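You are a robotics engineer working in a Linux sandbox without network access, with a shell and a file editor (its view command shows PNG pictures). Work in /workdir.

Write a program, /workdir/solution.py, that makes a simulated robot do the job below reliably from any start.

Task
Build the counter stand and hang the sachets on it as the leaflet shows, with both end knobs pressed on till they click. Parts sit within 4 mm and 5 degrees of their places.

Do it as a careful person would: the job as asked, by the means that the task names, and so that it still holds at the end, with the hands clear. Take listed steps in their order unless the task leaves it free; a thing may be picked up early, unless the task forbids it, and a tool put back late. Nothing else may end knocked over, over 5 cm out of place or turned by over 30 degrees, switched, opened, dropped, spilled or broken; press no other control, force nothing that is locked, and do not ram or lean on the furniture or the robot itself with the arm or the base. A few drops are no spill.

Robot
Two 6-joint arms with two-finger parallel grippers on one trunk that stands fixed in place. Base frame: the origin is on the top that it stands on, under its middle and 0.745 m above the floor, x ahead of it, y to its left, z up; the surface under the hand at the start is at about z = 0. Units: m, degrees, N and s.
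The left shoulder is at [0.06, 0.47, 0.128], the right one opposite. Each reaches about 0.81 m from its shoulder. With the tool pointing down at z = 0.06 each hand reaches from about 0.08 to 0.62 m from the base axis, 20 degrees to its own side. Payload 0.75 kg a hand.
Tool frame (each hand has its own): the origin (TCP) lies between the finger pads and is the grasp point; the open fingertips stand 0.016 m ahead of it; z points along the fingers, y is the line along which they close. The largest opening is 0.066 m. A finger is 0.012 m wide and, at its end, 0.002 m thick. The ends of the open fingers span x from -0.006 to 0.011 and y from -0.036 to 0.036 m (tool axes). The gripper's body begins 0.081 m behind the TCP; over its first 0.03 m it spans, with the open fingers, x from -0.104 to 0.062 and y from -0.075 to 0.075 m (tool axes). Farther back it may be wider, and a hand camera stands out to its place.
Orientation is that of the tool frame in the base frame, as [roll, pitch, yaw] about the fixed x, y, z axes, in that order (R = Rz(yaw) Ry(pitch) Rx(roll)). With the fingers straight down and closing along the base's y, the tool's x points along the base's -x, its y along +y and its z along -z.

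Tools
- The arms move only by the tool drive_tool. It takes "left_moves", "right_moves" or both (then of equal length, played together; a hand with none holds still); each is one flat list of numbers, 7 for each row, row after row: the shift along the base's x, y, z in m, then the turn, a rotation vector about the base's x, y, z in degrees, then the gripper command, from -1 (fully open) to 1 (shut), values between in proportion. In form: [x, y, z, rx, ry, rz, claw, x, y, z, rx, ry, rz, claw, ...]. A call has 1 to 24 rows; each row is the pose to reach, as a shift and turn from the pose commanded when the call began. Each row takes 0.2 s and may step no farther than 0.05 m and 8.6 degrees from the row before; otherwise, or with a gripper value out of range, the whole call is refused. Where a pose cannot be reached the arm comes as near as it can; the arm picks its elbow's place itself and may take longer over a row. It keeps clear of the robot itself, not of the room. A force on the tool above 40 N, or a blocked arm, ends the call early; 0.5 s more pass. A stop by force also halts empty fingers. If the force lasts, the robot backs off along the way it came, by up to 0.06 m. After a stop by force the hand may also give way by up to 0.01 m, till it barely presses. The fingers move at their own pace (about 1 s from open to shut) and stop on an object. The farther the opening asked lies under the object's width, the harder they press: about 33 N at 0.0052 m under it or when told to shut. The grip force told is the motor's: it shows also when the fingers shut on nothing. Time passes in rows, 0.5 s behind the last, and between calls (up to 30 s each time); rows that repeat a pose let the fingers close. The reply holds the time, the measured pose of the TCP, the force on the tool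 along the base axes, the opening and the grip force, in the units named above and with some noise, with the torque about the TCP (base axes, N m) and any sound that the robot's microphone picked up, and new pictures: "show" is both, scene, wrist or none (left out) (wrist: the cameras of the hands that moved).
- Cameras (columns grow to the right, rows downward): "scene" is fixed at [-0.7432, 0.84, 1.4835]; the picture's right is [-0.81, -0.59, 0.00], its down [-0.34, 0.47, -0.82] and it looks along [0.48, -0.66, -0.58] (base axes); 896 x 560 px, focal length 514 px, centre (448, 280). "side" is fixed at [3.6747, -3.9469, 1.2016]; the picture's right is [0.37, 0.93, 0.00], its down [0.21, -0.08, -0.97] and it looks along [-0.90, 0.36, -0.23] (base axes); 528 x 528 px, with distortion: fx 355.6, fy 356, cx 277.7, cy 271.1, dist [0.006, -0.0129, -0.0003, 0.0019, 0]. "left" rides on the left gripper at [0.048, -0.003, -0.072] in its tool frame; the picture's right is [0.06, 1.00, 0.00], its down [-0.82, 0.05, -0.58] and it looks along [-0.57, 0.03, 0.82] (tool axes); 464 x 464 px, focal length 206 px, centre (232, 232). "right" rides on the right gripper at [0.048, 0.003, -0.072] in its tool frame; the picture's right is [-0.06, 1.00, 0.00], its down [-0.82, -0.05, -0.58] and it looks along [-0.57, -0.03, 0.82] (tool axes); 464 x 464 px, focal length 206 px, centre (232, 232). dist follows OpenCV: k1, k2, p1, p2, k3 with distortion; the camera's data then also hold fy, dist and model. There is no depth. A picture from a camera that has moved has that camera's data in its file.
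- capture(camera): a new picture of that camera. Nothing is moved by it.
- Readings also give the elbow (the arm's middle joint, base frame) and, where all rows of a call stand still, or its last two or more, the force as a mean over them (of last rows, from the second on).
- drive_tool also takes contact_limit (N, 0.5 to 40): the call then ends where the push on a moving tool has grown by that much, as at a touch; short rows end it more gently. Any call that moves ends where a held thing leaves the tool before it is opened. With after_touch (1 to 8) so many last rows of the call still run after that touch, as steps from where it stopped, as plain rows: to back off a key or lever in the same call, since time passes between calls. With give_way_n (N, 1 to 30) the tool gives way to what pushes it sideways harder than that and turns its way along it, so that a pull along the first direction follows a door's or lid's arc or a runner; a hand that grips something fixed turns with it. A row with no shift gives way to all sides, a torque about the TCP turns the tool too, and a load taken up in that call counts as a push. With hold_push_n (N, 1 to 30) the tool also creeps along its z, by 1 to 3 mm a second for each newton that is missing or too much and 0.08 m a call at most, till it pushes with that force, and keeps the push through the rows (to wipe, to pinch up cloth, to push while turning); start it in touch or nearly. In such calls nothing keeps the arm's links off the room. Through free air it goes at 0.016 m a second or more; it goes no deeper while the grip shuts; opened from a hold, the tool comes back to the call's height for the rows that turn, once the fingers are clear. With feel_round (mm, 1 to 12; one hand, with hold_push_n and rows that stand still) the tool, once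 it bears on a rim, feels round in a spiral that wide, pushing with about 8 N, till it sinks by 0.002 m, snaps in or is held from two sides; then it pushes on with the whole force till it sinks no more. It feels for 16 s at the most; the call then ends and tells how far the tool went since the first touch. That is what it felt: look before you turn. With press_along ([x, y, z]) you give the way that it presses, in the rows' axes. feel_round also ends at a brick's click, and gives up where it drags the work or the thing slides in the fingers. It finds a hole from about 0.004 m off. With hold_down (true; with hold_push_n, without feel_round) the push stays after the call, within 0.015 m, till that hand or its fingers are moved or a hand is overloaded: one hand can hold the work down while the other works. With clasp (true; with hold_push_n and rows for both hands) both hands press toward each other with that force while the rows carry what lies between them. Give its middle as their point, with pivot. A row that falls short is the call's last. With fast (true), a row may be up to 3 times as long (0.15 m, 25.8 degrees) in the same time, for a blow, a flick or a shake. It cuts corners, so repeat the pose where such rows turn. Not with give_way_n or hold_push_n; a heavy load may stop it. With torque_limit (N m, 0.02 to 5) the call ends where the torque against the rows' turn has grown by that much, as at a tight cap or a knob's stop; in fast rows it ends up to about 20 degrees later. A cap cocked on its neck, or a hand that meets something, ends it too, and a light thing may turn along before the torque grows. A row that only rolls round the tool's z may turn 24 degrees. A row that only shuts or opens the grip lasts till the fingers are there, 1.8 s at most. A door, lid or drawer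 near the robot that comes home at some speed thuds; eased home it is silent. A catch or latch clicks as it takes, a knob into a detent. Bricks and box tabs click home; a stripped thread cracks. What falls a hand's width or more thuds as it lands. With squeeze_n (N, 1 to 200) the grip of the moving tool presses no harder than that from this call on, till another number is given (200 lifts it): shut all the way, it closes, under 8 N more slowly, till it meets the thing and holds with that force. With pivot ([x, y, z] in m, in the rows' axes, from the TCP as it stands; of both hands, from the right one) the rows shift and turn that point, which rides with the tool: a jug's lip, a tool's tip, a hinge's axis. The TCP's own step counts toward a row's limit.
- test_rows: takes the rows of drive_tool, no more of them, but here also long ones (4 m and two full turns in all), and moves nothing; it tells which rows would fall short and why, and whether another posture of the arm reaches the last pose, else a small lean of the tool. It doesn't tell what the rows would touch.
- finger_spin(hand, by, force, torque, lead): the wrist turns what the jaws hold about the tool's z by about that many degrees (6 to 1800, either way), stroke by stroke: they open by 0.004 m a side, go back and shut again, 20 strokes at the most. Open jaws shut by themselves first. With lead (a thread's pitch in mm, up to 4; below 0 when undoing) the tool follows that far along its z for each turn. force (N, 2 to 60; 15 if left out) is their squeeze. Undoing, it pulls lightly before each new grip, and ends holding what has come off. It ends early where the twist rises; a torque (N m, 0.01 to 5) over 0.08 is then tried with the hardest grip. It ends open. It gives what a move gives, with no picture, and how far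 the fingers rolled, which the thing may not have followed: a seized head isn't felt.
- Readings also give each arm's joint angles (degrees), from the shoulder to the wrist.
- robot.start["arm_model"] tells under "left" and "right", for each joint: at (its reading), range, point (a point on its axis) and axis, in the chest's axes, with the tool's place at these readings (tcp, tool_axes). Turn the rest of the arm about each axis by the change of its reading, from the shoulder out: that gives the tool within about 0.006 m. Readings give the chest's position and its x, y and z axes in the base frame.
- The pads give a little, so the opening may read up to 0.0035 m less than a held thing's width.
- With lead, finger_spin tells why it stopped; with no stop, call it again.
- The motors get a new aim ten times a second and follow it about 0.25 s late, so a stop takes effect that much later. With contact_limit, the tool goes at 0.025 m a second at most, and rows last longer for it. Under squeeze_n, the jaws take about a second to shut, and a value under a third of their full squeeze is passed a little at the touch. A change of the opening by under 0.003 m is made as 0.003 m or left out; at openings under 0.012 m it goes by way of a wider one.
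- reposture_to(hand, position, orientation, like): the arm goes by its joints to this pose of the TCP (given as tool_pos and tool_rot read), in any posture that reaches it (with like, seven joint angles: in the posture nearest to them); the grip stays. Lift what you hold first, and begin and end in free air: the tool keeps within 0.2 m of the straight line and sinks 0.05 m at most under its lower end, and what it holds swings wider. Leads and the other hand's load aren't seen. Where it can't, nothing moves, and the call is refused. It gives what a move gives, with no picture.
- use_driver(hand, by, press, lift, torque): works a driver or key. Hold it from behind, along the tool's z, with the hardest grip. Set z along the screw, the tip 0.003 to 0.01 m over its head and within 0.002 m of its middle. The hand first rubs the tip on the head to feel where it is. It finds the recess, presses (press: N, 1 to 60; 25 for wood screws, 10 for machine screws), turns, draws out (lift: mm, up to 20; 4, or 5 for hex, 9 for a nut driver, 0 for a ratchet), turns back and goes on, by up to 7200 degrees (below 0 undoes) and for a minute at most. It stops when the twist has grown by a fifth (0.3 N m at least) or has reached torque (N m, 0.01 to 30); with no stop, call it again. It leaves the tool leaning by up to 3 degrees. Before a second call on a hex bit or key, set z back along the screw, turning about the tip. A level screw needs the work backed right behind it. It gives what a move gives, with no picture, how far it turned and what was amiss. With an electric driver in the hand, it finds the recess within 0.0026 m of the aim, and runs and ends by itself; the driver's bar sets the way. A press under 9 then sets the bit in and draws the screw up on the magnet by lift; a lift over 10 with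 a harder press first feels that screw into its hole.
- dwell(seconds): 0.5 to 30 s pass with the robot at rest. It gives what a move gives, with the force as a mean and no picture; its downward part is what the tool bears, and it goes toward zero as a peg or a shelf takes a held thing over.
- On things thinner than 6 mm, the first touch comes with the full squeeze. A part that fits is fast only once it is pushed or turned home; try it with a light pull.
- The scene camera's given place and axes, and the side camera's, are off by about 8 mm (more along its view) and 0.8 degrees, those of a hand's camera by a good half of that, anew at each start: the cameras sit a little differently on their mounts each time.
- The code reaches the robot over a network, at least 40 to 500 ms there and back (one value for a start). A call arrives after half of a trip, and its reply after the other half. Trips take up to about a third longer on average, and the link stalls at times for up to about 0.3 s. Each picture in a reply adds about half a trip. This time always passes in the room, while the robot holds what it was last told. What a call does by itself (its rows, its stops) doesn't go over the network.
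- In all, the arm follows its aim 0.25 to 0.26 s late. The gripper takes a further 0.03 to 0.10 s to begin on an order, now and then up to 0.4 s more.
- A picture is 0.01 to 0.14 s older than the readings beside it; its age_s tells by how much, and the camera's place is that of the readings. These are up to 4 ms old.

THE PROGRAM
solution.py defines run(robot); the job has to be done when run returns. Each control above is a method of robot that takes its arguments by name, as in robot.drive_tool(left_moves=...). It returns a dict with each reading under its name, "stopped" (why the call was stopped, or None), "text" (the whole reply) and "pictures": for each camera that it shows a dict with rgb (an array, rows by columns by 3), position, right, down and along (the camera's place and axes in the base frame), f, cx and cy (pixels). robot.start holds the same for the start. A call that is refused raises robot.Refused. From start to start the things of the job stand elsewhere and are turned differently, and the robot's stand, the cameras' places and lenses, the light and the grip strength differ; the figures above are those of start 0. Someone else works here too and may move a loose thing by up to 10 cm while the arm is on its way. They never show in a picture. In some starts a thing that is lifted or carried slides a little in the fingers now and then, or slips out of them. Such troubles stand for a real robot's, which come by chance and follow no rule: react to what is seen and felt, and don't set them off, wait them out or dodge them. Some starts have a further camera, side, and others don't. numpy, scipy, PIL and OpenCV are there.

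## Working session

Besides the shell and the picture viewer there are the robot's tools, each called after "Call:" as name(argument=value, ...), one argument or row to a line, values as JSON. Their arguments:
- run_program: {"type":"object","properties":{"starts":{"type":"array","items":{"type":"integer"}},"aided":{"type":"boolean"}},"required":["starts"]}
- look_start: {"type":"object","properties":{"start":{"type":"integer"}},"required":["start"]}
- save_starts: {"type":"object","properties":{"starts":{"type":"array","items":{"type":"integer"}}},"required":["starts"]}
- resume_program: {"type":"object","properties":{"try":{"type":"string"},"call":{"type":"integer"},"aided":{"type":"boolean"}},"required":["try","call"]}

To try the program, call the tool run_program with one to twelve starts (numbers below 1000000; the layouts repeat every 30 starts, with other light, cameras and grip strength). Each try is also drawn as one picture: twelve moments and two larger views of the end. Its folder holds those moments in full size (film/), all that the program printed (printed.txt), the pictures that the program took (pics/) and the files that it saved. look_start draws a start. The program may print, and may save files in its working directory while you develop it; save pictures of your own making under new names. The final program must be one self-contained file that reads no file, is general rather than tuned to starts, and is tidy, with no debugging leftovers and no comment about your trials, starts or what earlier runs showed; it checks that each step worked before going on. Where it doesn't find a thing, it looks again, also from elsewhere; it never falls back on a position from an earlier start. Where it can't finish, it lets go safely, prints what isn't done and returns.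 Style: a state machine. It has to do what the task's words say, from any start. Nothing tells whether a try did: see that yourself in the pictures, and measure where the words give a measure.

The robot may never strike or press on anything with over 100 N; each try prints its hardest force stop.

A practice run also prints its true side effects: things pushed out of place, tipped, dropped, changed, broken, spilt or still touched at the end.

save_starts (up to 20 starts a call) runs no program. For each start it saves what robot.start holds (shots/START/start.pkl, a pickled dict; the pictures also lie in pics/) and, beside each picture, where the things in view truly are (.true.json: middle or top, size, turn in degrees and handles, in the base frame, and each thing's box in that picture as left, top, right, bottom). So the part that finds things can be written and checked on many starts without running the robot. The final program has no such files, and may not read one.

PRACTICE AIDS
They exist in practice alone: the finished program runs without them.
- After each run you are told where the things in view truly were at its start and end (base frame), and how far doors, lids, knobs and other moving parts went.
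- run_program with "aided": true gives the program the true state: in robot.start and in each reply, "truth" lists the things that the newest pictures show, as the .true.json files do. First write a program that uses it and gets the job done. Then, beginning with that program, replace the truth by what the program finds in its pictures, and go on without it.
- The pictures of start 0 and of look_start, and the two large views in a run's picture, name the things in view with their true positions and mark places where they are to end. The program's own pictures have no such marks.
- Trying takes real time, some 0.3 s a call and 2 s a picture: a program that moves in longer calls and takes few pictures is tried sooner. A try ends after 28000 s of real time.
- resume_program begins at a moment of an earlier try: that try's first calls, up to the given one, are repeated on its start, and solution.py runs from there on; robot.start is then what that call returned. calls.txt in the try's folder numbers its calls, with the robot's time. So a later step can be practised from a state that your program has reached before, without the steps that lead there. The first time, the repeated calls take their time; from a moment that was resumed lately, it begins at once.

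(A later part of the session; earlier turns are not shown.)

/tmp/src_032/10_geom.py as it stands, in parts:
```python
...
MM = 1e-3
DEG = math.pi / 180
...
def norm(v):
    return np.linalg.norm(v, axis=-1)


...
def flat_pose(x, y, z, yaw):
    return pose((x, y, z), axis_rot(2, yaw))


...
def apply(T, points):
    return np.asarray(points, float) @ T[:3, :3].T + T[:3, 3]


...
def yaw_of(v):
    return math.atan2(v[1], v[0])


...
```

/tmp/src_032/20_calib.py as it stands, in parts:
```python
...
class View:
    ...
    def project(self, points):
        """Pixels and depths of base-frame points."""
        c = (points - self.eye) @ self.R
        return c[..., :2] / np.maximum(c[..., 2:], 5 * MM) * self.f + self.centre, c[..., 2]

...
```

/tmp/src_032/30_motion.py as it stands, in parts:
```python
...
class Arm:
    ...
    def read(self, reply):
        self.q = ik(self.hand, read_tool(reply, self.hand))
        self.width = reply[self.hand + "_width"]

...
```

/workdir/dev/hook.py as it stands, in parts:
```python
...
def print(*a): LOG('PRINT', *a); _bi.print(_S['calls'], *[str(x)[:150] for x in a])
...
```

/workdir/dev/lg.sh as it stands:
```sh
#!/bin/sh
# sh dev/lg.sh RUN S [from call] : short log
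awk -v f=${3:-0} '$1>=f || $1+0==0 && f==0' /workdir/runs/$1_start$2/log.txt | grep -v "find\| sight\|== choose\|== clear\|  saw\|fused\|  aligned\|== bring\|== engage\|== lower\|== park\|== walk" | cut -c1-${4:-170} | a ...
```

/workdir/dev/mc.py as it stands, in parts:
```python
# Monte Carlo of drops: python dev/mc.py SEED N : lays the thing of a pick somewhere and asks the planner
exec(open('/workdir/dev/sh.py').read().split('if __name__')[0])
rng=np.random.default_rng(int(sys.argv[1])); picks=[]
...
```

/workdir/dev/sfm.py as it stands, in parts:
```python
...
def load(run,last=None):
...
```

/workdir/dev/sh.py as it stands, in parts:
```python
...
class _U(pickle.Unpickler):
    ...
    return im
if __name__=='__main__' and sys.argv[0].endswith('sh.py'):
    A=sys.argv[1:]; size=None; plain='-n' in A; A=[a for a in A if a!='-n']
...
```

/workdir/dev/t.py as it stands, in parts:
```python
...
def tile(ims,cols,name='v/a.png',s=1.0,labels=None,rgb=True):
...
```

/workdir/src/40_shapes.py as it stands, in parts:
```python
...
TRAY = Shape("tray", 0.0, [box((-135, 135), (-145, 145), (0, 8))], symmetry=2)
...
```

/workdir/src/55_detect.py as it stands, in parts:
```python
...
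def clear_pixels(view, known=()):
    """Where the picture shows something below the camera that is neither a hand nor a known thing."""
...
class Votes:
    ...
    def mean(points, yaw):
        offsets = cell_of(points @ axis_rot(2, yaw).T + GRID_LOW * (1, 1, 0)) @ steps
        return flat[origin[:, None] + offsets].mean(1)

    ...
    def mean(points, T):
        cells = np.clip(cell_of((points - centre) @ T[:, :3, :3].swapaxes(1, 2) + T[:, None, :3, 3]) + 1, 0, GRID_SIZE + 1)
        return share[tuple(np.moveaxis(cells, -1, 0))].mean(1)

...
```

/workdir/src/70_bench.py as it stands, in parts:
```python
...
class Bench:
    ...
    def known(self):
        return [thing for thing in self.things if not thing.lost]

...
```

Call:
run_program(
  starts=[51,52,70,54,60,61,62,63,64,65],
)

```text
start 51: the program ran to its end; ended at 1703 s after 976 calls; force stops 0; side effects: none; picture: runs/033_start51/film.png
truly, at the start (base frame, m): stand foot middle [0.342, -0.012, 0.016], turned -153.0 degrees; post middle [0.291, 0.226, 0.076], turned -85.0 degrees; post middle [0.265, -0.25, 0.076], turned -149.0 degrees; peg rail middle [0.42, 0.3, 0.015], turned -90.0 degrees; hazelnut sachet middle [0.331, 0.264, 0.053], turned -90.0 degrees; pistachio sachet middle [0.265, -0.199, 0.053], turned 176.0 degrees; chickpea sachet middle [0.208, 0.493, 0.009], turned 29.0 degrees; raisin sachet middle [0.302, -0.349, 0.053], turned -51.0 degrees; post middle [0.219, 0.064, 0.017], turned 24.0 degrees; post middle [0.162, -0.305, 0.015], turned -91.0 degrees; peg rail middle [0.428, -0.31, 0.015], turned -91.0 degrees; raisin sachet middle [0.308, 0.431, 0.053], turned 37.0 degrees; chickpea sachet middle [0.243, -0.43, 0.053], turned 95.0 degrees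; pistachio sachet middle [0.341, -0.2, 0.053], turned -91.0 degrees; hazelnut sachet middle [0.331, 0.192, 0.053], turned -90.0 degrees; header sign middle [0.496, -0.311, 0.039], turned -91.0 degrees
truly, at the end (base frame, m): stand foot middle [0.257, 0.015, 0.016], turned -98.0 degrees; post middle [0.309, 0.123, 0.082], turned -93.0 degrees; post middle [0.275, -0.104, 0.082], turned -132.0 degrees; peg rail middle [0.269, 0.013, 0.126], turned -98.0 degrees; hazelnut sachet middle [0.246, -0.078, 0.207], turned -99.0 degrees; pistachio sachet middle [0.266, 0.045, 0.09], turned -99.0 degrees; chickpea sachet middle [0.265, 0.045, 0.207], turned 81.0 degrees; raisin sachet middle [0.249, -0.078, 0.09], turned 81.0 degrees; post middle [0.309, 0.123, 0.199], turned 2.0 degrees; post middle [0.275, -0.105, 0.199], turned 138.0 degrees; peg rail middle [0.269, 0.013, 0.243], turned -99.0 degrees; raisin sachet middle [0.276, 0.106, 0.207], turned -99.0 degrees; chickpea sachet middle [0.256, -0.016, 0.09], turned 78.0 degrees; pistachio sachet middle [0.255, -0.016, 0.207], turned -99.0 degrees; hazelnut sachet middle [0.276, 0.106, 0.09], turned -98.0 degrees; header sign middle [0.291, 0.009, 0.279], turned -98.0 degrees
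314 Trouble: the fingers cover the hole of the orange sachet
693 Trouble: the purple sachet does not sit in its place
729 The blue sachet is not in its place any more.
733 The orange sachet is not in its place any more.
901 Trouble: the gold knob is not where it was
976 The stand is built.

start 52: the program ran to its end; ended at 1623 s after 979 calls; force stops 1, the hardest at 40 N; side effects: none; picture: runs/033_start52/film.png
truly, at the start (base frame, m): stand foot middle [0.383, -0.116, 0.016], turned -20.0 degrees; post middle [0.261, 0.11, 0.076], turned -90.0 degrees; post middle [0.261, -0.32, 0.076], turned -90.0 degrees; peg rail middle [0.421, 0.2, 0.015], turned -90.0 degrees; hazelnut sachet middle [0.331, 0.164, 0.053], turned -90.0 degrees; pistachio sachet middle [0.331, -0.374, 0.053], turned -90.0 degrees; chickpea sachet middle [0.331, 0.308, 0.053], turned -90.0 degrees; raisin sachet middle [0.265, -0.536, 0.053], turned 136.0 degrees; post middle [0.261, 0.18, 0.076], turned -90.0 degrees; post middle [0.216, -0.177, 0.015], turned -20.0 degrees; peg rail middle [0.42, -0.41, 0.015], turned -90.0 degrees; raisin sachet middle [0.276, 0.341, 0.053], turned -100.0 degrees; chickpea sachet middle [0.341, -0.492, 0.053], turned -174.0 degrees; pistachio sachet middle [0.276, -0.414, 0.053], turned 137.0 degrees; hazelnut sachet middle [0.214, -0.002, 0.009], turned 151.0 degrees; header sign middle [0.488, -0.41, 0.039], turned -90.0 degrees
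truly, at the end (base frame, m): stand foot middle [0.249, -0.119, 0.016], turned -94.0 degrees; post middle [0.291, -0.007, 0.082], turned -91.0 degrees; post middle [0.276, -0.236, 0.082], turned -77.0 degrees; peg rail middle [0.261, -0.12, 0.126], turned -94.0 degrees; hazelnut sachet middle [0.258, -0.027, 0.09], turned -94.0 degrees; pistachio sachet middle [0.254, -0.089, 0.09], turned -94.0 degrees; chickpea sachet middle [0.256, -0.089, 0.207], turned -98.0 degrees; raisin sachet middle [0.248, -0.213, 0.09], turned -94.0 degrees; post middle [0.291, -0.007, 0.199], turned -102.0 degrees; post middle [0.277, -0.236, 0.199], turned -127.0 degrees; peg rail middle [0.26, -0.12, 0.243], turned -94.0 degrees; raisin sachet middle [0.258, -0.027, 0.207], turned 81.0 degrees; chickpea sachet middle [0.25, -0.151, 0.09], turned -94.0 degrees; pistachio sachet middle [0.253, -0.151, 0.207], turned -97.0 degrees; hazelnut sachet middle [0.247, -0.212, 0.207], turned -97.0 degrees; header sign middle [0.284, -0.122, 0.279], turned -93.0 degrees
22 Trouble: the move was stopped: stopped in row 6 (right hand): the held thing left the tool; the commanded pose is now the measured one
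103 Trouble: the right hand does not get to the gold knob
113 Trouble: the move was stopped: stopped in row 5 (right hand): the held thing left the tool; the commanded pose is now the measured one
244 Trouble: the move was stopped: stopped in row 5 (left hand): the held thing left the tool; the commanded pose is now the measured one
754 The blue sachet is not in its place any more.
925 Trouble: the right hand does not get to the gold knob
979 The stand is built.

start 70: the program ran to its end; ended at 2009 s after 1091 calls; force stops 0; side effects: none; picture: runs/033_start70/film.png
truly, at the start (base frame, m): stand foot middle [0.336, 0.058, 0.016], turned 159.0 degrees; post middle [0.403, 0.616, 0.015], turned -7.0 degrees; post middle [0.148, -0.099, 0.015], turned 87.0 degrees; peg rail middle [0.453, 0.359, 0.015], turned -91.0 degrees; hazelnut sachet middle [0.366, 0.344, 0.053], turned 90.0 degrees; pistachio sachet middle [0.285, -0.123, 0.053], turned -102.0 degrees; chickpea sachet middle [0.291, 0.543, 0.053], turned 82.0 degrees; raisin sachet middle [0.24, -0.338, 0.053], turned 36.0 degrees; post middle [0.426, 0.533, 0.076], turned 68.0 degrees; post middle [0.261, -0.19, 0.076], turned -90.0 degrees; peg rail middle [0.42, -0.21, 0.015], turned -90.0 degrees; raisin sachet middle [0.37, 0.462, 0.053], turned -61.0 degrees; chickpea sachet middle [0.331, -0.246, 0.053], turned -90.0 degrees; pistachio sachet middle [0.253, -0.235, 0.053], turned -173.0 degrees; hazelnut sachet middle [0.331, 0.292, 0.053], turned -90.0 degrees; header sign middle [0.488, -0.21, 0.039], turned -90.0 degrees
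truly, at the end (base frame, m): stand foot middle [0.227, 0.128, 0.016], turned -89.0 degrees; post middle [0.26, 0.244, 0.082], turned -10.0 degrees; post middle [0.265, 0.014, 0.082], turned 106.0 degrees; peg rail middle [0.239, 0.128, 0.243], turned -89.0 degrees; hazelnut sachet middle [0.229, 0.22, 0.09], turned 91.0 degrees; pistachio sachet middle [0.229, 0.158, 0.09], turned -89.0 degrees; chickpea sachet middle [0.23, 0.159, 0.207], turned -89.0 degrees; raisin sachet middle [0.234, 0.034, 0.09], turned 93.0 degrees; post middle [0.259, 0.244, 0.199], turned 8.0 degrees; post middle [0.265, 0.014, 0.199], turned -75.0 degrees; peg rail middle [0.239, 0.128, 0.126], turned -89.0 degrees; raisin sachet middle [0.229, 0.221, 0.207], turned -89.0 degrees; chickpea sachet middle [0.232, 0.097, 0.09], turned -89.0 degrees; pistachio sachet middle [0.229, 0.097, 0.207], turned -88.0 degrees; hazelnut sachet middle [0.233, 0.035, 0.207], turned -89.0 degrees; header sign middle [0.262, 0.129, 0.279], turned -89.0 degrees
84 Trouble: the black post is not where it was
138 Trouble: the move was stopped: stopped in row 6 (right hand): the held thing left the tool; the commanded pose is now the measured one
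157 Trouble: the move was stopped: stopped in row 19 (right hand): the held thing left the tool; the commanded pose is now the measured one
191 Trouble: the red rail is not where it was
880 Trouble: the gold knob does not go on
908 Trouble: a move of the right hand is out of reach
1091 The stand is built.

start 54: the program ran to its end; ended at 1306 s after 779 calls; force stops 0; side effects: none; picture: runs/033_start54/film.png
truly, at the start (base frame, m): stand foot middle [0.417, -0.163, 0.016], turned -171.0 degrees; post middle [0.279, 0.084, 0.076], turned -73.0 degrees; post middle [0.16, -0.32, 0.015], turned 92.0 degrees; peg rail middle [0.415, 0.214, 0.015], turned -90.0 degrees; hazelnut sachet middle [0.326, 0.178, 0.053], turned -90.0 degrees; pistachio sachet middle [0.303, -0.378, 0.053], turned 82.0 degrees; chickpea sachet middle [0.318, 0.287, 0.053], turned -111.0 degrees; raisin sachet middle [0.331, -0.518, 0.053], turned -90.0 degrees; post middle [0.148, 0.153, 0.015], turned -88.0 degrees; post middle [0.256, -0.525, 0.076], turned 78.0 degrees; peg rail middle [0.42, -0.41, 0.015], turned -90.0 degrees; raisin sachet middle [0.248, 0.35, 0.053], turned -130.0 degrees; chickpea sachet middle [0.357, -0.339, 0.053], turned 85.0 degrees; pistachio sachet middle [0.244, -0.42, 0.053], turned 109.0 degrees; hazelnut sachet middle [0.326, 0.106, 0.053], turned -90.0 degrees; header sign middle [0.488, -0.41, 0.039], turned -90.0 degrees
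truly, at the end (base frame, m): stand foot middle [0.263, -0.097, 0.016], turned -89.0 degrees; post middle [0.296, 0.019, 0.082], turned -75.0 degrees; post middle [0.3, -0.211, 0.082], turned -140.0 degrees; peg rail middle [0.275, -0.096, 0.126], turned -89.0 degrees; hazelnut sachet middle [0.265, -0.003, 0.09], turned -89.0 degrees; pistachio sachet middle [0.266, -0.065, 0.09], turned 91.0 degrees; chickpea sachet middle [0.264, -0.065, 0.207], turned -88.0 degrees; raisin sachet middle [0.268, -0.189, 0.09], turned 92.0 degrees; post middle [0.296, 0.019, 0.199], turned -90.0 degrees; post middle [0.3, -0.211, 0.199], turned 140.0 degrees; peg rail middle [0.275, -0.096, 0.243], turned -89.0 degrees; raisin sachet middle [0.266, -0.003, 0.207], turned 91.0 degrees; chickpea sachet middle [0.267, -0.127, 0.09], turned 92.0 degrees; pistachio sachet middle [0.266, -0.127, 0.207], turned -89.0 degrees; hazelnut sachet middle [0.269, -0.189, 0.207], turned -89.0 degrees; header sign middle [0.298, -0.096, 0.279], turned -89.0 degrees
557 Trouble: the move was stopped: stopped in row 11 (right hand): the held thing left the tool; the commanded pose is now the measured one
779 The stand is built.

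start 60: the program ran to its end; ended at 1437 s after 909 calls; force stops 0; side effects: none; picture: runs/033_start60/film.png
truly, at the start (base frame, m): stand foot middle [0.278, -0.026, 0.016], turned 11.0 degrees; post middle [0.183, 0.182, 0.076], turned 104.0 degrees; post middle [0.191, -0.273, 0.076], turned -69.0 degrees; peg rail middle [0.37, 0.25, 0.015], turned -90.0 degrees; hazelnut sachet middle [0.281, 0.214, 0.053], turned -90.0 degrees; pistachio sachet middle [0.164, -0.225, 0.05], turned -8.0 degrees; chickpea sachet middle [0.249, 0.355, 0.053], turned 115.0 degrees; raisin sachet middle [0.21, -0.184, 0.011], turned -113.0 degrees; post middle [0.25, 0.156, 0.076], turned 87.0 degrees; post middle [0.19, -0.358, 0.076], turned 8.0 degrees; peg rail middle [0.37, -0.36, 0.015], turned -90.0 degrees; raisin sachet middle [0.281, 0.286, 0.053], turned -90.0 degrees; chickpea sachet middle [0.281, -0.396, 0.053], turned -90.0 degrees; pistachio sachet middle [0.28, -0.274, 0.053], turned 86.0 degrees; hazelnut sachet middle [0.186, 0.042, 0.014], turned -21.0 degrees; header sign middle [0.534, -0.302, 0.007], turned -82.0 degrees
truly, at the end (base frame, m): stand foot middle [0.259, -0.078, 0.016], turned -90.0 degrees; post middle [0.295, 0.037, 0.082], turned 110.0 degrees; post middle [0.294, -0.193, 0.082], turned -81.0 degrees; peg rail middle [0.272, -0.078, 0.126], turned -90.0 degrees; hazelnut sachet middle [0.264, 0.015, 0.09], turned -90.0 degrees; pistachio sachet middle [0.264, -0.047, 0.09], turned -90.0 degrees; chickpea sachet middle [0.262, -0.047, 0.207], turned 90.0 degrees; raisin sachet middle [0.262, -0.171, 0.09], turned -90.0 degrees; post middle [0.295, 0.036, 0.199], turned 83.0 degrees; post middle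 [0.294, -0.194, 0.199], turned 19.0 degrees; peg rail middle [0.271, -0.078, 0.243], turned -90.0 degrees; raisin sachet middle [0.261, 0.015, 0.207], turned -90.0 degrees; chickpea sachet middle [0.264, -0.109, 0.09], turned -90.0 degrees; pistachio sachet middle [0.261, -0.109, 0.207], turned -89.0 degrees; hazelnut sachet middle [0.262, -0.171, 0.207], turned 90.0 degrees; header sign middle [0.295, -0.078, 0.279], turned 90.0 degrees
361 The blue sachet is not in its place any more.
406 The blue sachet is not in its place any more.
444 The green sachet is not in its place any more.
739 The blue sachet is not in its place any more.
909 The stand is built.

start 61: the program ran to its end; ended at 1540 s after 905 calls; force stops 0; side effects: none; picture: runs/033_start61/film.png
truly, at the start (base frame, m): stand foot middle [0.32, -0.019, 0.016], turned 23.0 degrees; post middle [0.251, 0.177, 0.076], turned 127.0 degrees; post middle [0.287, -0.179, 0.076], turned 162.0 degrees; peg rail middle [0.42, 0.3, 0.015], turned -90.0 degrees; hazelnut sachet middle [0.331, 0.264, 0.053], turned -90.0 degrees; pistachio sachet middle [0.166, -0.205, 0.009], turned -31.0 degrees; chickpea sachet middle [0.299, 0.429, 0.053], turned 81.0 degrees; raisin sachet middle [0.331, -0.418, 0.053], turned -90.0 degrees; post middle [0.243, 0.241, 0.076], turned 176.0 degrees; post middle [0.285, -0.385, 0.076], turned 98.0 degrees; peg rail middle [0.405, -0.282, 0.015], turned -92.0 degrees; raisin sachet middle [0.331, 0.336, 0.053], turned -90.0 degrees; chickpea sachet middle [0.331, -0.346, 0.053], turned -90.0 degrees; pistachio sachet middle [0.235, -0.388, 0.053], turned -121.0 degrees; hazelnut sachet middle [0.299, 0.199, 0.053], turned -98.0 degrees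; header sign middle [0.488, -0.31, 0.039], turned -90.0 degrees
truly, at the end (base frame, m): stand foot middle [0.219, -0.013, 0.016], turned -83.0 degrees; post middle [0.24, 0.105, 0.082], turned 130.0 degrees; post middle [0.268, -0.123, 0.082], turned 179.0 degrees; peg rail middle [0.231, -0.011, 0.126], turned -83.0 degrees; hazelnut sachet middle [0.212, 0.08, 0.09], turned -85.0 degrees; pistachio sachet middle [0.219, 0.018, 0.09], turned 97.0 degrees; chickpea sachet middle [0.22, 0.019, 0.207], turned 96.0 degrees; raisin sachet middle [0.235, -0.105, 0.09], turned -83.0 degrees; post middle [0.24, 0.105, 0.199], turned 173.0 degrees; post middle [0.268, -0.122, 0.199], turned 140.0 degrees; peg rail middle [0.231, -0.011, 0.243], turned -83.0 degrees; raisin sachet middle [0.213, 0.08, 0.207], turned -82.0 degrees; chickpea sachet middle [0.227, -0.043, 0.09], turned -83.0 degrees; pistachio sachet middle [0.226, -0.043, 0.207], turned -84.0 degrees; hazelnut sachet middle [0.235, -0.104, 0.207], turned -83.0 degrees; header sign middle [0.254, -0.008, 0.279], turned -83.0 degrees
31 Trouble: the green sachet is not where it was
54 Trouble: the move was stopped: stopped in row 16 (left hand): the held thing left the tool; the commanded pose is now the measured one
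67 Trouble: the left hand does not get to the grey foot
79 Trouble: the right hand does not get to the grey foot
89 Trouble: the move was stopped: stopped in row 6 (left hand): the held thing left the tool; the commanded pose is now the measured one
278 Trouble: the fingers did not close on the green sachet
315 Trouble: the left hand does not get to the green sachet
905 The stand is built.

start 62: the program ran to its end; ended at 1284 s after 804 calls; force stops 0; side effects: none; picture: runs/033_start62/film.png
truly, at the start (base frame, m): stand foot middle [0.314, -0.135, 0.016], turned -12.0 degrees; post middle [0.233, 0.074, 0.076], turned -33.0 degrees; post middle [0.259, -0.264, 0.076], turned -115.0 degrees; peg rail middle [0.421, 0.2, 0.015], turned -90.0 degrees; hazelnut sachet middle [0.331, 0.164, 0.053], turned -90.0 degrees; pistachio sachet middle [0.328, -0.349, 0.053], turned -90.0 degrees; chickpea sachet middle [0.335, 0.409, 0.009], turned -180.0 degrees; raisin sachet middle [0.271, -0.405, 0.053], turned -20.0 degrees; post middle [0.261, 0.18, 0.076], turned -90.0 degrees; post middle [0.279, -0.332, 0.076], turned 0.0 degrees; peg rail middle [0.417, -0.384, 0.015], turned -90.0 degrees; raisin sachet middle [0.331, 0.236, 0.053], turned -90.0 degrees; chickpea sachet middle [0.328, -0.421, 0.053], turned -90.0 degrees; pistachio sachet middle [0.327, -0.277, 0.053], turned -90.0 degrees; hazelnut sachet middle [0.316, 0.063, 0.053], turned 130.0 degrees; header sign middle [0.549, -0.287, 0.031], turned -70.0 degrees
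truly, at the end (base frame, m): stand foot middle [0.212, -0.099, 0.016], turned -93.0 degrees; post middle [0.252, 0.015, 0.082], turned -23.0 degrees; post middle [0.243, -0.215, 0.082], turned -104.0 degrees; peg rail middle [0.225, -0.099, 0.126], turned -92.0 degrees; hazelnut sachet middle [0.219, -0.005, 0.09], turned -93.0 degrees; pistachio sachet middle [0.215, -0.13, 0.207], turned -92.0 degrees; chickpea sachet middle [0.217, -0.068, 0.207], turned -92.0 degrees; raisin sachet middle [0.213, -0.191, 0.09], turned 87.0 degrees; post middle [0.252, 0.015, 0.199], turned -107.0 degrees; post middle [0.243, -0.215, 0.199], turned 45.0 degrees; peg rail middle [0.224, -0.099, 0.243], turned -92.0 degrees; raisin sachet middle [0.221, -0.006, 0.207], turned -91.0 degrees; chickpea sachet middle [0.216, -0.129, 0.09], turned -90.0 degrees; pistachio sachet middle [0.217, -0.067, 0.09], turned -92.0 degrees; hazelnut sachet middle [0.214, -0.192, 0.207], turned 87.0 degrees; header sign middle [0.248, -0.1, 0.279], turned 88.0 degrees
299 Trouble: the blue sachet is not where it was
804 The stand is built.

start 63: the program ran to its end; ended at 1779 s after 1036 calls; force stops 0; side effects: none; picture: runs/033_start63/film.png
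truly, at the start (base frame, m): stand foot middle [0.382, -0.004, 0.016], turned 18.0 degrees; post middle [0.264, 0.441, 0.076], turned 170.0 degrees; post middle [0.23, -0.177, 0.076], turned -50.0 degrees; peg rail middle [0.421, 0.3, 0.015], turned -90.0 degrees; hazelnut sachet middle [0.331, 0.264, 0.053], turned -90.0 degrees; pistachio sachet middle [0.268, -0.346, 0.053], turned -6.0 degrees; chickpea sachet middle [0.253, 0.178, 0.053], turned -133.0 degrees; raisin sachet middle [0.323, -0.389, 0.053], turned -90.0 degrees; post middle [0.282, 0.252, 0.076], turned 69.0 degrees; post middle [0.229, -0.281, 0.076], turned 73.0 degrees; peg rail middle [0.412, -0.28, 0.015], turned -90.0 degrees; raisin sachet middle [0.331, 0.336, 0.053], turned -90.0 degrees; chickpea sachet middle [0.322, -0.317, 0.053], turned -90.0 degrees; pistachio sachet middle [0.321, -0.173, 0.053], turned -90.0 degrees; hazelnut sachet middle [0.329, 0.1, 0.009], turned 4.0 degrees; header sign middle [0.479, -0.279, 0.039], turned -90.0 degrees
truly, at the end (base frame, m): stand foot middle [0.272, -0.009, 0.016], turned -75.0 degrees; post middle [0.276, 0.111, 0.082], turned 110.0 degrees; post middle [0.335, -0.111, 0.082], turned -64.0 degrees; peg rail middle [0.284, -0.007, 0.126], turned -75.0 degrees; hazelnut sachet middle [0.253, 0.082, 0.09], turned -75.0 degrees; pistachio sachet middle [0.285, -0.038, 0.207], turned 105.0 degrees; chickpea sachet middle [0.266, 0.021, 0.207], turned -77.0 degrees; raisin sachet middle [0.3, -0.099, 0.09], turned -75.0 degrees; post middle [0.276, 0.111, 0.199], turned 50.0 degrees; post middle [0.335, -0.111, 0.199], turned -135.0 degrees; peg rail middle [0.283, -0.006, 0.243], turned -75.0 degrees; raisin sachet middle [0.252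, 0.081, 0.207], turned -75.0 degrees; chickpea sachet middle [0.284, -0.039, 0.09], turned 105.0 degrees; pistachio sachet middle [0.268, 0.021, 0.09], turned -75.0 degrees; hazelnut sachet middle [0.299, -0.099, 0.207], turned -75.0 degrees; header sign middle [0.305, 0.0, 0.279], turned 105.0 degrees
117 Trouble: the move was stopped: stopped in row 7 (left hand): the held thing left the tool; the commanded pose is now the measured one
304 Trouble: the move was stopped: stopped in row 6 (right hand): the held thing left the tool; the commanded pose is now the measured one
325 Trouble: the right hand does not get to the blue sachet
335 Trouble: the right hand does not get to the blue sachet
607 Trouble: the move was stopped: stopped in row 6 (left hand): the held thing left the tool; the commanded pose is now the measured one
770 The orange sachet is not in its place any more.
937 Trouble: the gold knob does not go on
1036 The stand is built.

start 64: the program ran to its end; ended at 1250 s after 769 calls; force stops 0; side effects: none; picture: runs/033_start64/film.png
truly, at the start (base frame, m): stand foot middle [0.275, -0.034, 0.016], turned -166.0 degrees; post middle [0.184, 0.211, 0.076], turned 94.0 degrees; post middle [0.231, -0.165, 0.076], turned 151.0 degrees; peg rail middle [0.371, 0.3, 0.015], turned -90.0 degrees; hazelnut sachet middle [0.281, 0.264, 0.053], turned -90.0 degrees; pistachio sachet middle [0.265, -0.283, 0.053], turned -70.0 degrees; chickpea sachet middle [0.281, 0.408, 0.053], turned -90.0 degrees; raisin sachet middle [0.15, -0.304, 0.011], turned -148.0 degrees; post middle [0.211, 0.28, 0.076], turned -90.0 degrees; post middle [0.216, -0.302, 0.076], turned -119.0 degrees; peg rail middle [0.375, -0.296, 0.015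], turned -91.0 degrees; raisin sachet middle [0.139, 0.09, 0.009], turned 163.0 degrees; chickpea sachet middle [0.217, -0.42, 0.053], turned 174.0 degrees; pistachio sachet middle [0.132, -0.173, 0.009], turned -119.0 degrees; hazelnut sachet middle [0.281, 0.192, 0.053], turned -90.0 degrees; header sign middle [0.443, -0.297, 0.039], turned -91.0 degrees
truly, at the end (base frame, m): stand foot middle [0.226, 0.03, 0.016], turned -91.0 degrees; post middle [0.263, 0.144, 0.082], turned 106.0 degrees; post middle [0.259, -0.086, 0.082], turned 149.0 degrees; peg rail middle [0.238, 0.029, 0.243], turned -91.0 degrees; hazelnut sachet middle [0.232, 0.122, 0.09], turned -91.0 degrees; pistachio sachet middle [0.229, -0.002, 0.207], turned -91.0 degrees; chickpea sachet middle [0.232, 0.06, 0.207], turned -91.0 degrees; raisin sachet middle [0.227, -0.064, 0.09], turned -90.0 degrees; post middle [0.263, 0.144, 0.199], turned -96.0 degrees; post middle [0.259, -0.086, 0.199], turned -105.0 degrees; peg rail middle [0.238, 0.029, 0.126], turned -91.0 degrees; raisin sachet middle [0.232, 0.122, 0.207], turned -92.0 degrees; chickpea sachet middle [0.229, -0.002, 0.09], turned -91.0 degrees; pistachio sachet middle [0.231, 0.06, 0.09], turned 89.0 degrees; hazelnut sachet middle [0.228, -0.064, 0.207], turned -89.0 degrees; header sign middle [0.262, 0.029, 0.279], turned 89.0 degrees
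108 Trouble: the black post is not where it was
432 Trouble: the red rail is not where it was
678 Trouble: the right hand does not get to the gold knob
769 The stand is built.

start 65: the program ran to its end; ended at 1329 s after 642 calls; force stops 1, the hardest at 40 N; side effects: none; picture: runs/033_start65/film.png
truly, at the start (base frame, m): stand foot middle [0.373, -0.052, 0.016], turned 81.0 degrees; post middle [0.251, 0.134, 0.076], turned 139.0 degrees; post middle [0.264, -0.307, 0.076], turned 72.0 degrees; peg rail middle [0.421, 0.25, 0.015], turned -90.0 degrees; hazelnut sachet middle [0.484, 0.324, 0.053], turned 90.0 degrees; pistachio sachet middle [0.273, -0.235, 0.053], turned 94.0 degrees; chickpea sachet middle [0.244, 0.389, 0.053], turned 28.0 degrees; raisin sachet middle [0.378, -0.48, 0.02], turned -69.0 degrees; post middle [0.285, 0.191, 0.076], turned -49.0 degrees; post middle [0.326, -0.44, 0.023], turned -83.0 degrees; peg rail middle [0.42, -0.36, 0.015], turned -90.0 degrees; raisin sachet middle [0.331, 0.286, 0.053], turned -90.0 degrees; chickpea sachet middle [0.212, -0.394, 0.05], turned 176.0 degrees; pistachio sachet middle [0.283, -0.389, 0.053], turned -130.0 degrees; hazelnut sachet middle [0.331, 0.142, 0.053], turned -90.0 degrees; header sign middle [0.488, -0.36, 0.039], turned -90.0 degrees
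truly, at the end (base frame, m): stand foot middle [0.267, -0.054, 0.016], turned -92.0 degrees; post middle [0.307, 0.059, 0.082], turned 153.0 degrees; post middle [0.298, -0.17, 0.082], turned 83.0 degrees; peg rail middle [0.28, -0.055, 0.126], turned -92.0 degrees; hazelnut sachet middle [0.276, 0.039, 0.09], turned 90.0 degrees; pistachio sachet middle [0.273, -0.023, 0.09], turned -92.0 degrees; chickpea sachet middle [0.243, 0.39, 0.053], turned 29.0 degrees; raisin sachet middle [0.268, -0.147, 0.09], turned -94.0 degrees; post middle [0.307, 0.059, 0.199], turned -63.0 degrees; post middle [0.333, -0.241, 0.024], turned -124.0 degrees; peg rail middle [0.421, -0.361, 0.015], turned -90.0 degrees; raisin sachet middle [0.331, 0.288, 0.053], turned -89.0 degrees; chickpea sachet middle [0.27, -0.085, 0.09], turned -92.0 degrees; pistachio sachet middle [0.283, -0.391, 0.053], turned -130.0 degrees; hazelnut sachet middle [0.333, 0.144, 0.053], turned -89.0 degrees; header sign middle [0.488, -0.361, 0.039], turned -90.0 degrees
38 Trouble: the move was stopped: stopped in row 19 (right hand): the held thing left the tool; the commanded pose is now the measured one
153 Trouble: the move was stopped: stopped in row 6 (left hand): the held thing left the tool; the commanded pose is now the measured one
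280 Trouble: the move was stopped: stopped in row 9 (right hand): the held thing left the tool; the commanded pose is now the measured one
312 Trouble: the green sachet is not where it was
471 Trouble: the purple sachet is not where it was
575 Trouble: the move was stopped: stopped in row 4 (right hand): the force on the tool passed its limit at 40 N (the readings are from after the stop); the comman
594 Trouble: the right hand does not get to the chrome post
603 Trouble: the right hand does not get to the chrome post
613 Trouble: the move was stopped: stopped in row 10 (right hand): the held thing left the tool; the commanded pose is now the measured one
640 Trouble: the right hand does not get to the chrome post
642 Not done: step 5, chrome post; step 6, red rail; step 7, purple sachet; step 7, blue sachet; step 7, green sachet; step 7, orange sachet; step 8, yell
```

```bash
cd /workdir
sh dev/lg.sh 033 65 555 190 | head -50; awk '$1>=555' runs/033_start65/log.txt | grep "find\|sight chrome" | cut -c1-120; ls runs/033_start65/s | sort -n | awk -F. '$1>=555' | tr '\n' ' '
```

```text
 p [0.5 -0.7 0.5] 0.26; 560 entry [0.2 -0.2 -0.2] 0.36; 563 home [0.3 -0.2 2.2] 0.70;
563 1154 == release
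565 1160 == check 567 left [0.6 -0.3 2.3] 0.47;
567 1160 == pick right chrome post step 5, chrome post lean 75 cost 0.38
575 1177 REPLY drive_tool stopped in row 4 (right hand): the force on the tool passed its limit at 40 N (the readings are from after the stop); the commanded pose is now the measured one
575 1177 PRINT Trouble: the move was stopped: stopped in row 4 (right hand): the force on the tool passed its limit at 40 N (the readings are from after the stop); the commanded pose is now 
575 1177 == recover
575 1177 == search
584 1199 base white tray 0.68 0.67 [-1.3 -1.5 -0.8]
584 1199 == pick right chrome post step 5, chrome post lean 75 cost 0.38
594 1224 PRINT Trouble: the right hand does not get to the chrome post
594 1224 == recover
594 1224 == pick right chrome post step 5, chrome post lean 75 cost 0.91
603 1239 PRINT Trouble: the right hand does not get to the chrome post
603 1239 == recover
603 1239 == pick right chrome post step 5, chrome post lean 60 cost 1.25 609 grip 16.70 17.40 [-0.1 0.7 -0.4];
613 1259 REPLY drive_tool stopped in row 10 (right hand): the held thing left the tool; the commanded pose is now the measured one
613 1259 PRINT Trouble: the move was stopped: stopped in row 10 (right hand): the held thing left the tool; the commanded pose is now the measured one
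613 1259 == recover
614 1261 == search
624 1283 base white tray 0.79 0.79 [0.9 -2.3 -0.2]
624 1283 base grey foot 0.74 0.74 [0.2 -0.3 -0.4]
624 1283 == inspect
627 1293 inspect step 4, orange sachet True [-1.2 -0.4 0.1] 1.68
627 1293 inspect step 4, green sachet True [-0.6 0.2 0.1] 1.24
630 1297 inspect step 4, blue sachet True [1.5 -1.8 0.6] 1.18
630 1297 inspect step 4, purple sachet True [0.5 -0.7 0.2] 1.73
630 1297 == pick right chrome post step 5, chrome post lean 60 cost 0.33
640 1320 PRINT Trouble: the right hand does not get to the chrome post
640 1320 == finish
642 1329 PRINT Not done: step 5, chrome post; step 6, red rail; step 7, purple sachet; step 7, blue sachet; step 7, green sachet; step 7, orange sachet; step 8, yellow header; step 9, gold k
642 1329 END real 2084.45 cpu 241.67
570 1170 sight chrome post 0.35 74 0.95 [2.2 -4.2 -0.3] 89.89
572 1172 sight chrome post 0.27 74 0.61 [-1.9 5.0 -0.1] 90.30
584 1199 sight chrome post 0.46 273 0.87 [-1.8 -0.1 1.8] 90.08
587 1212 sight chrome post 0.29 73 0.93 [-0.1 0.1 -0.1] 89.64
589 1214 sight chrome post 0.26 76 0.61 [-0.3 0.2 0.6] 89.16
596 1227 sight chrome post 0.27 76 0.79 [-0.1 -0.0 -0.5] 88.95
598 1229 sight chrome post 0.26 74 0.93 [-2.6 -0.5 -0.4] 89.13
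605 1244 sight chrome post 0.35 71 0.89 [3.7 -5.1 0.0] 89.26
607 1246 sight chrome post 0.31 71 0.79 [-0.3 4.9 0.9] 89.00
611 1252 sight chrome post 0.44 56 0.66 [0.3 -0.7 -0.2] 89.23
624 1283 find chrome post 0.45 [328.7 -242.1 22.8] 81.74
633 1308 sight chrome post 0.34 73 0.78 [-0.1 -0.3 -0.1] 81.72
635 1310 sight chrome post 0.34 76 0.76 [-0.2 0.1 0.4] 81.27
557.pkl 560.pkl 563.pkl 567.pkl 570.pkl 572.pkl 584.pkl 587.pkl 589.pkl 596.pkl 598.pkl 605.pkl 607.pkl 611.pkl 624.pkl 626.pkl 627.pkl 629.pkl 630.pkl 633.pkl 635.pkl 
```

```bash
cd /workdir; for s in 51 52 70 54 60 61 62 63 64; do echo "--- $s"; grep "touch lean\| push \|heard: snap" runs/033_start$s/log.txt | awk '{ if ($3=="touch") printf "\n%s lean %s: ", $1, $5; else if ($3=="push") printf "%s(%s %s %s) ", $4, $9,$10,$11; else printf "SNAP "} END {print ""}'; done
```

```text
--- 51

880 lean 7.00: 10([-0.2 -1.4 0.4]) 16([-0.9 -1.3 -0.0]) 21([-1.3 -0.7 -0.3]) 25([-0.8 -1.1 -0.4]) SNAP 28([0.3 -1.1 -0.8]) 
955 lean 7.00: 10([0.2 0.7 1.3]) SNAP 16([-0.2 0.2 0.4]) 
--- 52

900 lean 22.00: 10([1.8 2.1 -0.8]) SNAP 16([3.1 4.2 0.7]) 
957 lean 0.00: 10([0.1 0.7 0.7]) 16([-0.8 1.5 -0.4]) 21([-1.1 1.8 -0.9]) 25([-1.2 1.9 -1.1]) SNAP 
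--- 70

1020 lean 22.00: SNAP 10([-0.3 0.6 -0.2]) 
1063 lean 0.00: 10([0.6 0.3 0.1]) 16([0.5 0.4 -0.1]) 21([0.5 0.4 -0.3]) 25([-0.2 -0.5 -1.6]) 28([-0.2 -0.5 -1.7]) SNAP 32([2.0 -0.1 -1.7]) 
--- 54

709 lean 15.00: 10([-2.1 1.0 -1.0]) 16([-2.0 0.5 -1.3]) 21([-2.5 1.1 -1.5]) 25([-2.9 1.4 -1.5]) SNAP 28([-1.4 1.3 -1.5]) 
757 lean 0.00: 10([-0.4 1.0 0.3]) SNAP 16([-0.8 1.2 -0.6]) 
--- 60

841 lean 15.00: 10([-0.3 -0.1 0.3]) 16([-1.2 0.9 -1.1]) SNAP 21([-0.8 0.4 -1.4]) 
885 lean 0.00: 10([0.7 0.0 0.3]) 16([0.8 -0.3 0.1]) 21([0.4 -0.5 -0.2]) SNAP 25([0.6 -0.2 -1.0]) 
--- 61

839 lean 7.00: 10([0.4 1.0 -1.0]) 16([0.6 1.1 -1.0]) 21([0.6 1.3 -1.1]) 25([0.2 2.0 -1.2]) SNAP 28([-0.0 1.6 -1.6]) 
884 lean 7.00: 10([0.2 -0.2 0.6]) SNAP 16([-0.2 -0.4 -0.4]) 
--- 62

736 lean 15.00: 10([-0.3 1.8 -1.6]) SNAP 16([0.3 1.5 -2.3]) 
781 lean 0.00: 10([-0.4 1.3 0.6]) 16([-0.4 1.4 0.3]) SNAP 21([-0.8 1.3 -0.7]) 
--- 63

956 lean 7.00: 10([0.9 -0.8 1.3]) 16([1.7 -1.1 0.8]) 21([1.4 -1.4 0.9]) 25([0.9 -1.9 0.8]) 28([1.7 -1.8 0.5]) 32([2.3 -1.1 -0.3]) 36([1.5 -2.0 -0.5]) SNAP 39([0.3 -0.8 -4.2]) 
1012 lean 7.00: 10([0.5 -0.3 -0.5]) 16([0.2 0.7 -1.1]) SNAP 21([-0.3 1.0 -1.9]) 
--- 64

707 lean 7.00: 10([0.0 -0.2 0.8]) 16([-0.3 -1.1 0.1]) SNAP 21([-0.7 -1.2 -0.6]) 
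747 lean 0.00: 10([-0.2 0.1 -1.3]) SNAP 16([-0.4 0.1 -2.5]) 
```

```bash
cd /workdir; python dev/sh.py 033_65 570 572 587 598 605 607 633 635 -z 0.11
```

```text
(no output)
```

View /workdir/v/a.png

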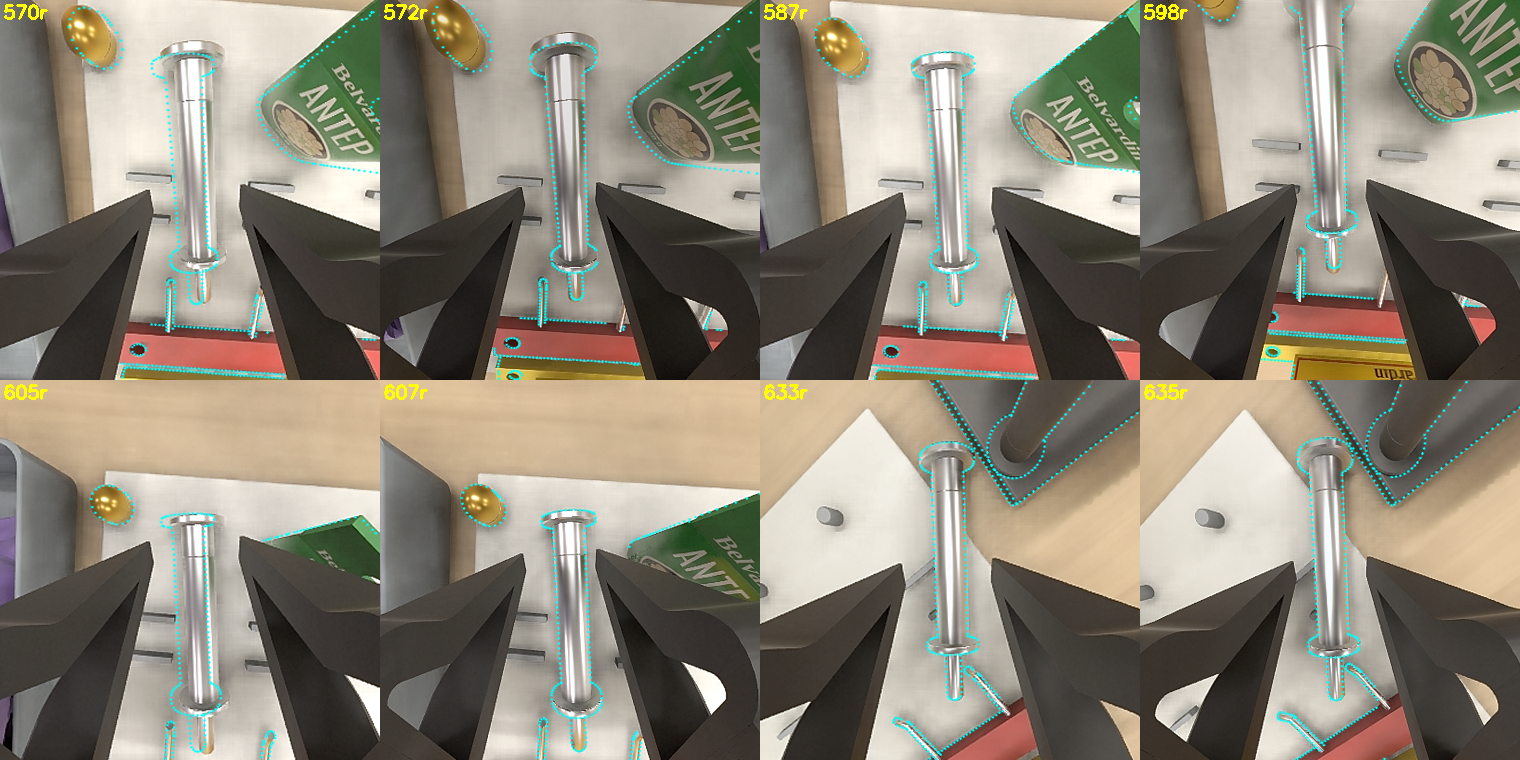

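```bash
cd /workdir; sed -n 20,80p dev/u.py; cat dev/t.py | head -30; ls cache | tr '\n' ' '
```

```text
    for h,m in models.items():
        p=m.params; print(h[0],'off',np.round(p[:6]/DEG,2),'tilt',np.round(p[6:8]/DEG,2),'sh',np.round(p[8:11]/MM,1),'cam',np.round(p[11:14]/MM,1),np.round(p[14:17]/DEG,2),'flex',np.round(p[17:]/DEG,2))
def ortho(v,O,U,W,ur,wr,s=5,grid=10):
    "image of the plane O+u*U+w*W (mm ranges), s px/mm, w upward"
    u=np.arange(ur[0]*s,ur[1]*s)/s; w=np.arange(wr[1]*s,wr[0]*s,-1)/s
    P=np.array(O)+u[None,:,None]*MM*np.array(U)+w[:,None,None]*MM*np.array(W)
    px,_=v.project(P); im=cv2.remap(v.rgb,px[...,0].astype('f4'),px[...,1].astype('f4'),cv2.INTER_CUBIC); o=im.copy()
    for a in range(-300,1200,grid):
        if ur[0]<=a<ur[1]: x=int((a-ur[0])*s); cv2.line(o,(x,0),(x,9999),(0,255,255),1); cv2.putText(im,str(a),(x-6,im.shape[0]-3),0,.38,(0,0,255),1)
        if wr[0]<=a<wr[1]: y=int((wr[1]-a)*s); cv2.line(o,(0,y),(9999,y),(0,255,255),1); cv2.putText(im,str(a),(0,y+4),0,.38,(0,0,255),1)
    return cv2.addWeighted(im,.75,o,.25,0)
def tri(obs):
    A=np.zeros((3,3));b=np.zeros(3)
    for v,p in obs: d=v.rays(p); M=np.eye(3)-np.outer(d,d); A+=M;b+=M@v.eye
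    X=np.linalg.solve(A,b); return X
def load_cal(run,cal=None):
    C=pickle.load(open(f'/workdir/runs/{cal or run}/cal.pkl','rb')); models={h:ArmModel(h,C[h][0]) for h in C}
    for h in C: models[h].params=C[h][1]
    return load_views(run,models)

import zlib
def records(run,pix=True):
    f=open(f'/workdir/runs/{run}/rec.pkl','rb'); L=[]
    while True:
        try: L.append(pickle.load(f))
        except EOFError: break
    if pix:
        P={}
        for p in glob.glob(f'/workdir/runs/{run}/pics/*.png'):
            if 'left' in p or 'right' in p:
                im=np.ascontiguousarray(cv2.imread(p)[...,::-1]); P[zlib.crc32(im.tobytes())]=im
        for n,k,r in L:
            if n!='note':
                for c,p in (r.get('pictures') or {}).items(): p['rgb']=P.get(p['rgb'])
    return L
def rec_views(run):
    L=records(run); P=[(i,h,r) for i,(n,k,r) in enumerate(L) if n not in('note','start') for h in HANDS if h in (r.get('pictures') or {})]
    models={}
    for h in HANDS:
        M=np.array([inv(read_tool(r,h))@read_camera(r['pictures'][h]) for i,g,r in P if g==h and h+'_tool_pos' in r])
        models[h]=ArmModel(h,pose(M[:,:3,3].mean(0),Rotation.from_matrix(M[:,:3,:3]).mean().as_matrix()))
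    V=[]
    for i,h,r in P: V.append(View(models[h],r['pictures'][h],r.get(h+'_width',.066))); V[-1].i=i
    return models,V
def truth(s): return json.load(open(f'/workdir/shots/{s%30}/pics/000_scene.true.json'))['things']
def survey(s):
    C=pickle.load(open(f'/workdir/cache/{s}.pkl','rb')); models={h:ArmModel(h,C['mount'][h]) for h in HANDS}
    for h in HANDS: models[h].params=C['params'][h].copy()
    return models,[View(models[h],p,w) for h,p,w in C['pics']],C
LAY=list(range(30))+[32]
def balance_all(V):
    for h in HANDS:
        W=[v for v in V if v.hand==h]
        if not W: continue
        g=WOOD/np.median(np.vstack([wood_samples(v,1) for v in W]),0)
        for v in W: balance(v,g)
def overlay(v,things,s=3,around=None,size=None,others=()):
    im=cv2.resize(np.uint8(255*np.clip(v.rgb*v.gain/255,0,1)**.8),None,fx=s,fy=s,interpolation=cv2.INTER_CUBIC)
    for t in things:
        o=outline(t,t.T,v,in_front(v,t,t.T,others),400)
        if o is None: continue
import cv2,numpy as np,pickle,glob,json
np.set_printoptions(precision=3,suppress=True,linewidth=200)
def tile(ims,cols,name='v/a.png',s=1.0,labels=None,rgb=True):
    ims=[np.ascontiguousarray(i[...,::-1] if rgb else i) for i in ims]
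    ims=[cv2.resize(i,None,fx=s,fy=s,interpolation=cv2.INTER_CUBIC if s>1 else cv2.INTER_AREA) if s!=1 else i.copy() for i in ims]
    H=max(i.shape[0] for i in ims);W=max(i.shape[1] for i in ims)
    ims=[cv2.copyMakeBorder(i,0,H-i.shape[0],0,W-i.shape[1],0) for i in ims]
    for k,i in enumerate(ims): cv2.putText(i,str(k if labels is None else labels[k]),(3,18),0,.6,(0,255,255),2)
    while len(ims)%cols: ims.append(np.zeros_like(ims[0]))
    cv2.imwrite('/workdir/'+name,np.vstack([np.hstack(ims[r:r+cols]) for r in range(0,len(ims),cols)]))
0.pkl 1.pkl 10.pkl 11.pkl 12.pkl 13.pkl 14.pkl 15.pkl 16.pkl 17.pkl 18.pkl 19.pkl 2.pkl 20.pkl 21.pkl 22.pkl 23.pkl 24.pkl 25.pkl 26.pkl 27.pkl 28.pkl 29.pkl 3.pkl 32.pkl 4.pkl 5.pkl 6.pkl 7.pkl 8.pkl 9.pkl d0.pkl d1.pkl d10.pkl d11.pkl d12.pkl d13.pkl d14.pkl d15.pkl d16.pkl d17.pkl d18.pkl d19.pkl d2.pkl d20.pkl d21.pkl d22.pkl d23.pkl d24.pkl d25.pkl d26.pkl d27.pkl d28.pkl d29.pkl d3.pkl d32.pkl d4.pkl d5.pkl d6.pkl d7.pkl d8.pkl d9.pkl 
```

```bash
cd /workdir; cat > /tmp/t11.py <<'P'
exec(open('/workdir/dev/sh.py').read().split('if __name__')[0])
s=2; U=np.arange(-145*s,145*s)/s; W=np.arange(-155*s,155*s)/s
Z=[8,14,20,26]
acc={side:np.zeros((len(Z),len(U),len(W))) for side in (1,-1)}; cnt={side:np.zeros((len(Z),len(U),len(W))) for side in (1,-1)}
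for d in sorted(glob.glob('/workdir/runs/03[23]_start*')):
    c=min(int(os.path.basename(p)[:-4]) for p in glob.glob(d+'/c/*.pkl'))
    job=_U(open(f'{d}/c/{c}.pkl','rb')).load()[0]; b=job.bench
    for t in b.things:
        if t.shape is TRAY:
            T=t.T if t.T[0,0]>0 else t.T@flat_pose(0,0,0,math.pi); side=int(np.sign(T[1,3]))
            print(d[-5:],side,(T[:3,3]/MM).round(),round(yaw_of(T[:3,0])/DEG,1),end='; ')
            for v in b.views:
                if norm(v.eye-T[:3,3])>0.45: continue
                clear=clear_pixels(v,b.known()); g=(v.rgb*v.gain/255).mean(2).astype('f4')
                for k,z in enumerate(Z):
                    P=apply(T,np.stack(np.broadcast_arrays(U[:,None],W[None],z),-1)*MM); px,dep=v.project(P)
                    m=cv2.remap(clear,px[...,0].astype('f4'),px[...,1].astype('f4'),cv2.INTER_NEAREST)*(dep>0)
                    acc[side][k]+=m*cv2.remap(g,px[...,0].astype('f4'),px[...,1].astype('f4'),cv2.INTER_LINEAR); cnt[side][k]+=m
    print()
pickle.dump((acc,cnt),open('/tmp/tray.pkl','wb'))
ims=[];lab=[]
for side in (1,-1):
    for k in (0,1,2):
        im=np.uint8(np.clip((acc[side][k]/np.maximum(cnt[side][k],1)-0.3)*400,0,255)); im=np.dstack([im]*3)
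        for a in range(-140,141,20):
            cv2.putText(im,str(a),(0,int((a+145)*s)+4),0,.35,(255,0,0),1); cv2.putText(im,str(a),(int((a+155)*s)-10,575),0,.35,(255,0,0),1)
        ims.append(im); lab.append(f'{side} z{Z[k]}')
tile(ims,3,labels=lab)
P
python /tmp/t11.py
```

```text
art51 1 [365. 302.   0.] 0.4; art51 -1 [ 377. -309.    0.] -0.7; 
art52 1 [369. 203.   0.] 0.2; art52 -1 [ 372. -409.    0.] 0.3; 
art53 1 [364. 203.   1.] -0.0; art53 -1 [ 364. -408.    0.] 0.0; 
art54 1 [363. 212.   0.] -0.2; art54 -1 [ 366. -413.    1.] -0.1; 
art55 1 [359. 404.   0.] -0.2; art55 -1 [ 368. -206.    0.] 0.5; 
art56 1 [362. 303.   0.] 0.1; art56 -1 [ 369. -292.    0.] 0.6; 
art58 1 [313. 253.  -0.] 0.4; art58 -1 [ 317. -358.    0.] 0.2; 
art59 1 [318. 250.   0.] -0.0; art59 -1 [ 318. -349.    0.] 3.6; 
art67 1 [368. 298.   0.] -0.3; art67 -1 [ 358. -312.    0.] -0.1; 
art70 1 [367. 403.   0.] 0.0; art70 -1 [ 368. -209.    0.] 0.1; 
art51 1 [365. 302.   0.] 0.4; art51 -1 [ 377. -309.    0.] -0.7; 
art52 1 [370. 203.   0.] 0.1; art52 -1 [ 373. -409.    0.] 0.3; 
art54 1 [362. 212.   0.] -0.2; art54 -1 [ 366. -413.    1.] -0.2; 
art60 1 [312. 250.  -0.] 0.1; art60 -1 [ 313. -361.    0.] -0.0; 
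art61 1 [373. 296.   0.] -0.7; art61 -1 [ 366. -315.    0.] -0.7; 
art62 -1 [ 372. -380.    0.] 1.8; art62 1 [363. 205.   0.] 1.2; 
art63 1 [370. 302.   0.] 0.6; art63 -1 [ 366. -280.    0.] 0.8; 
art64 1 [316. 302.  -0.] -0.1; art64 -1 [ 321. -293.    0.] -1.1; 
art65 1 [363. 250.   0.] -0.1; art65 -1 [ 363. -361.    0.] -0.2; 
art70 1 [367. 403.   0.] 0.1; art70 -1 [ 368. -208.    0.] 0.1; 
```

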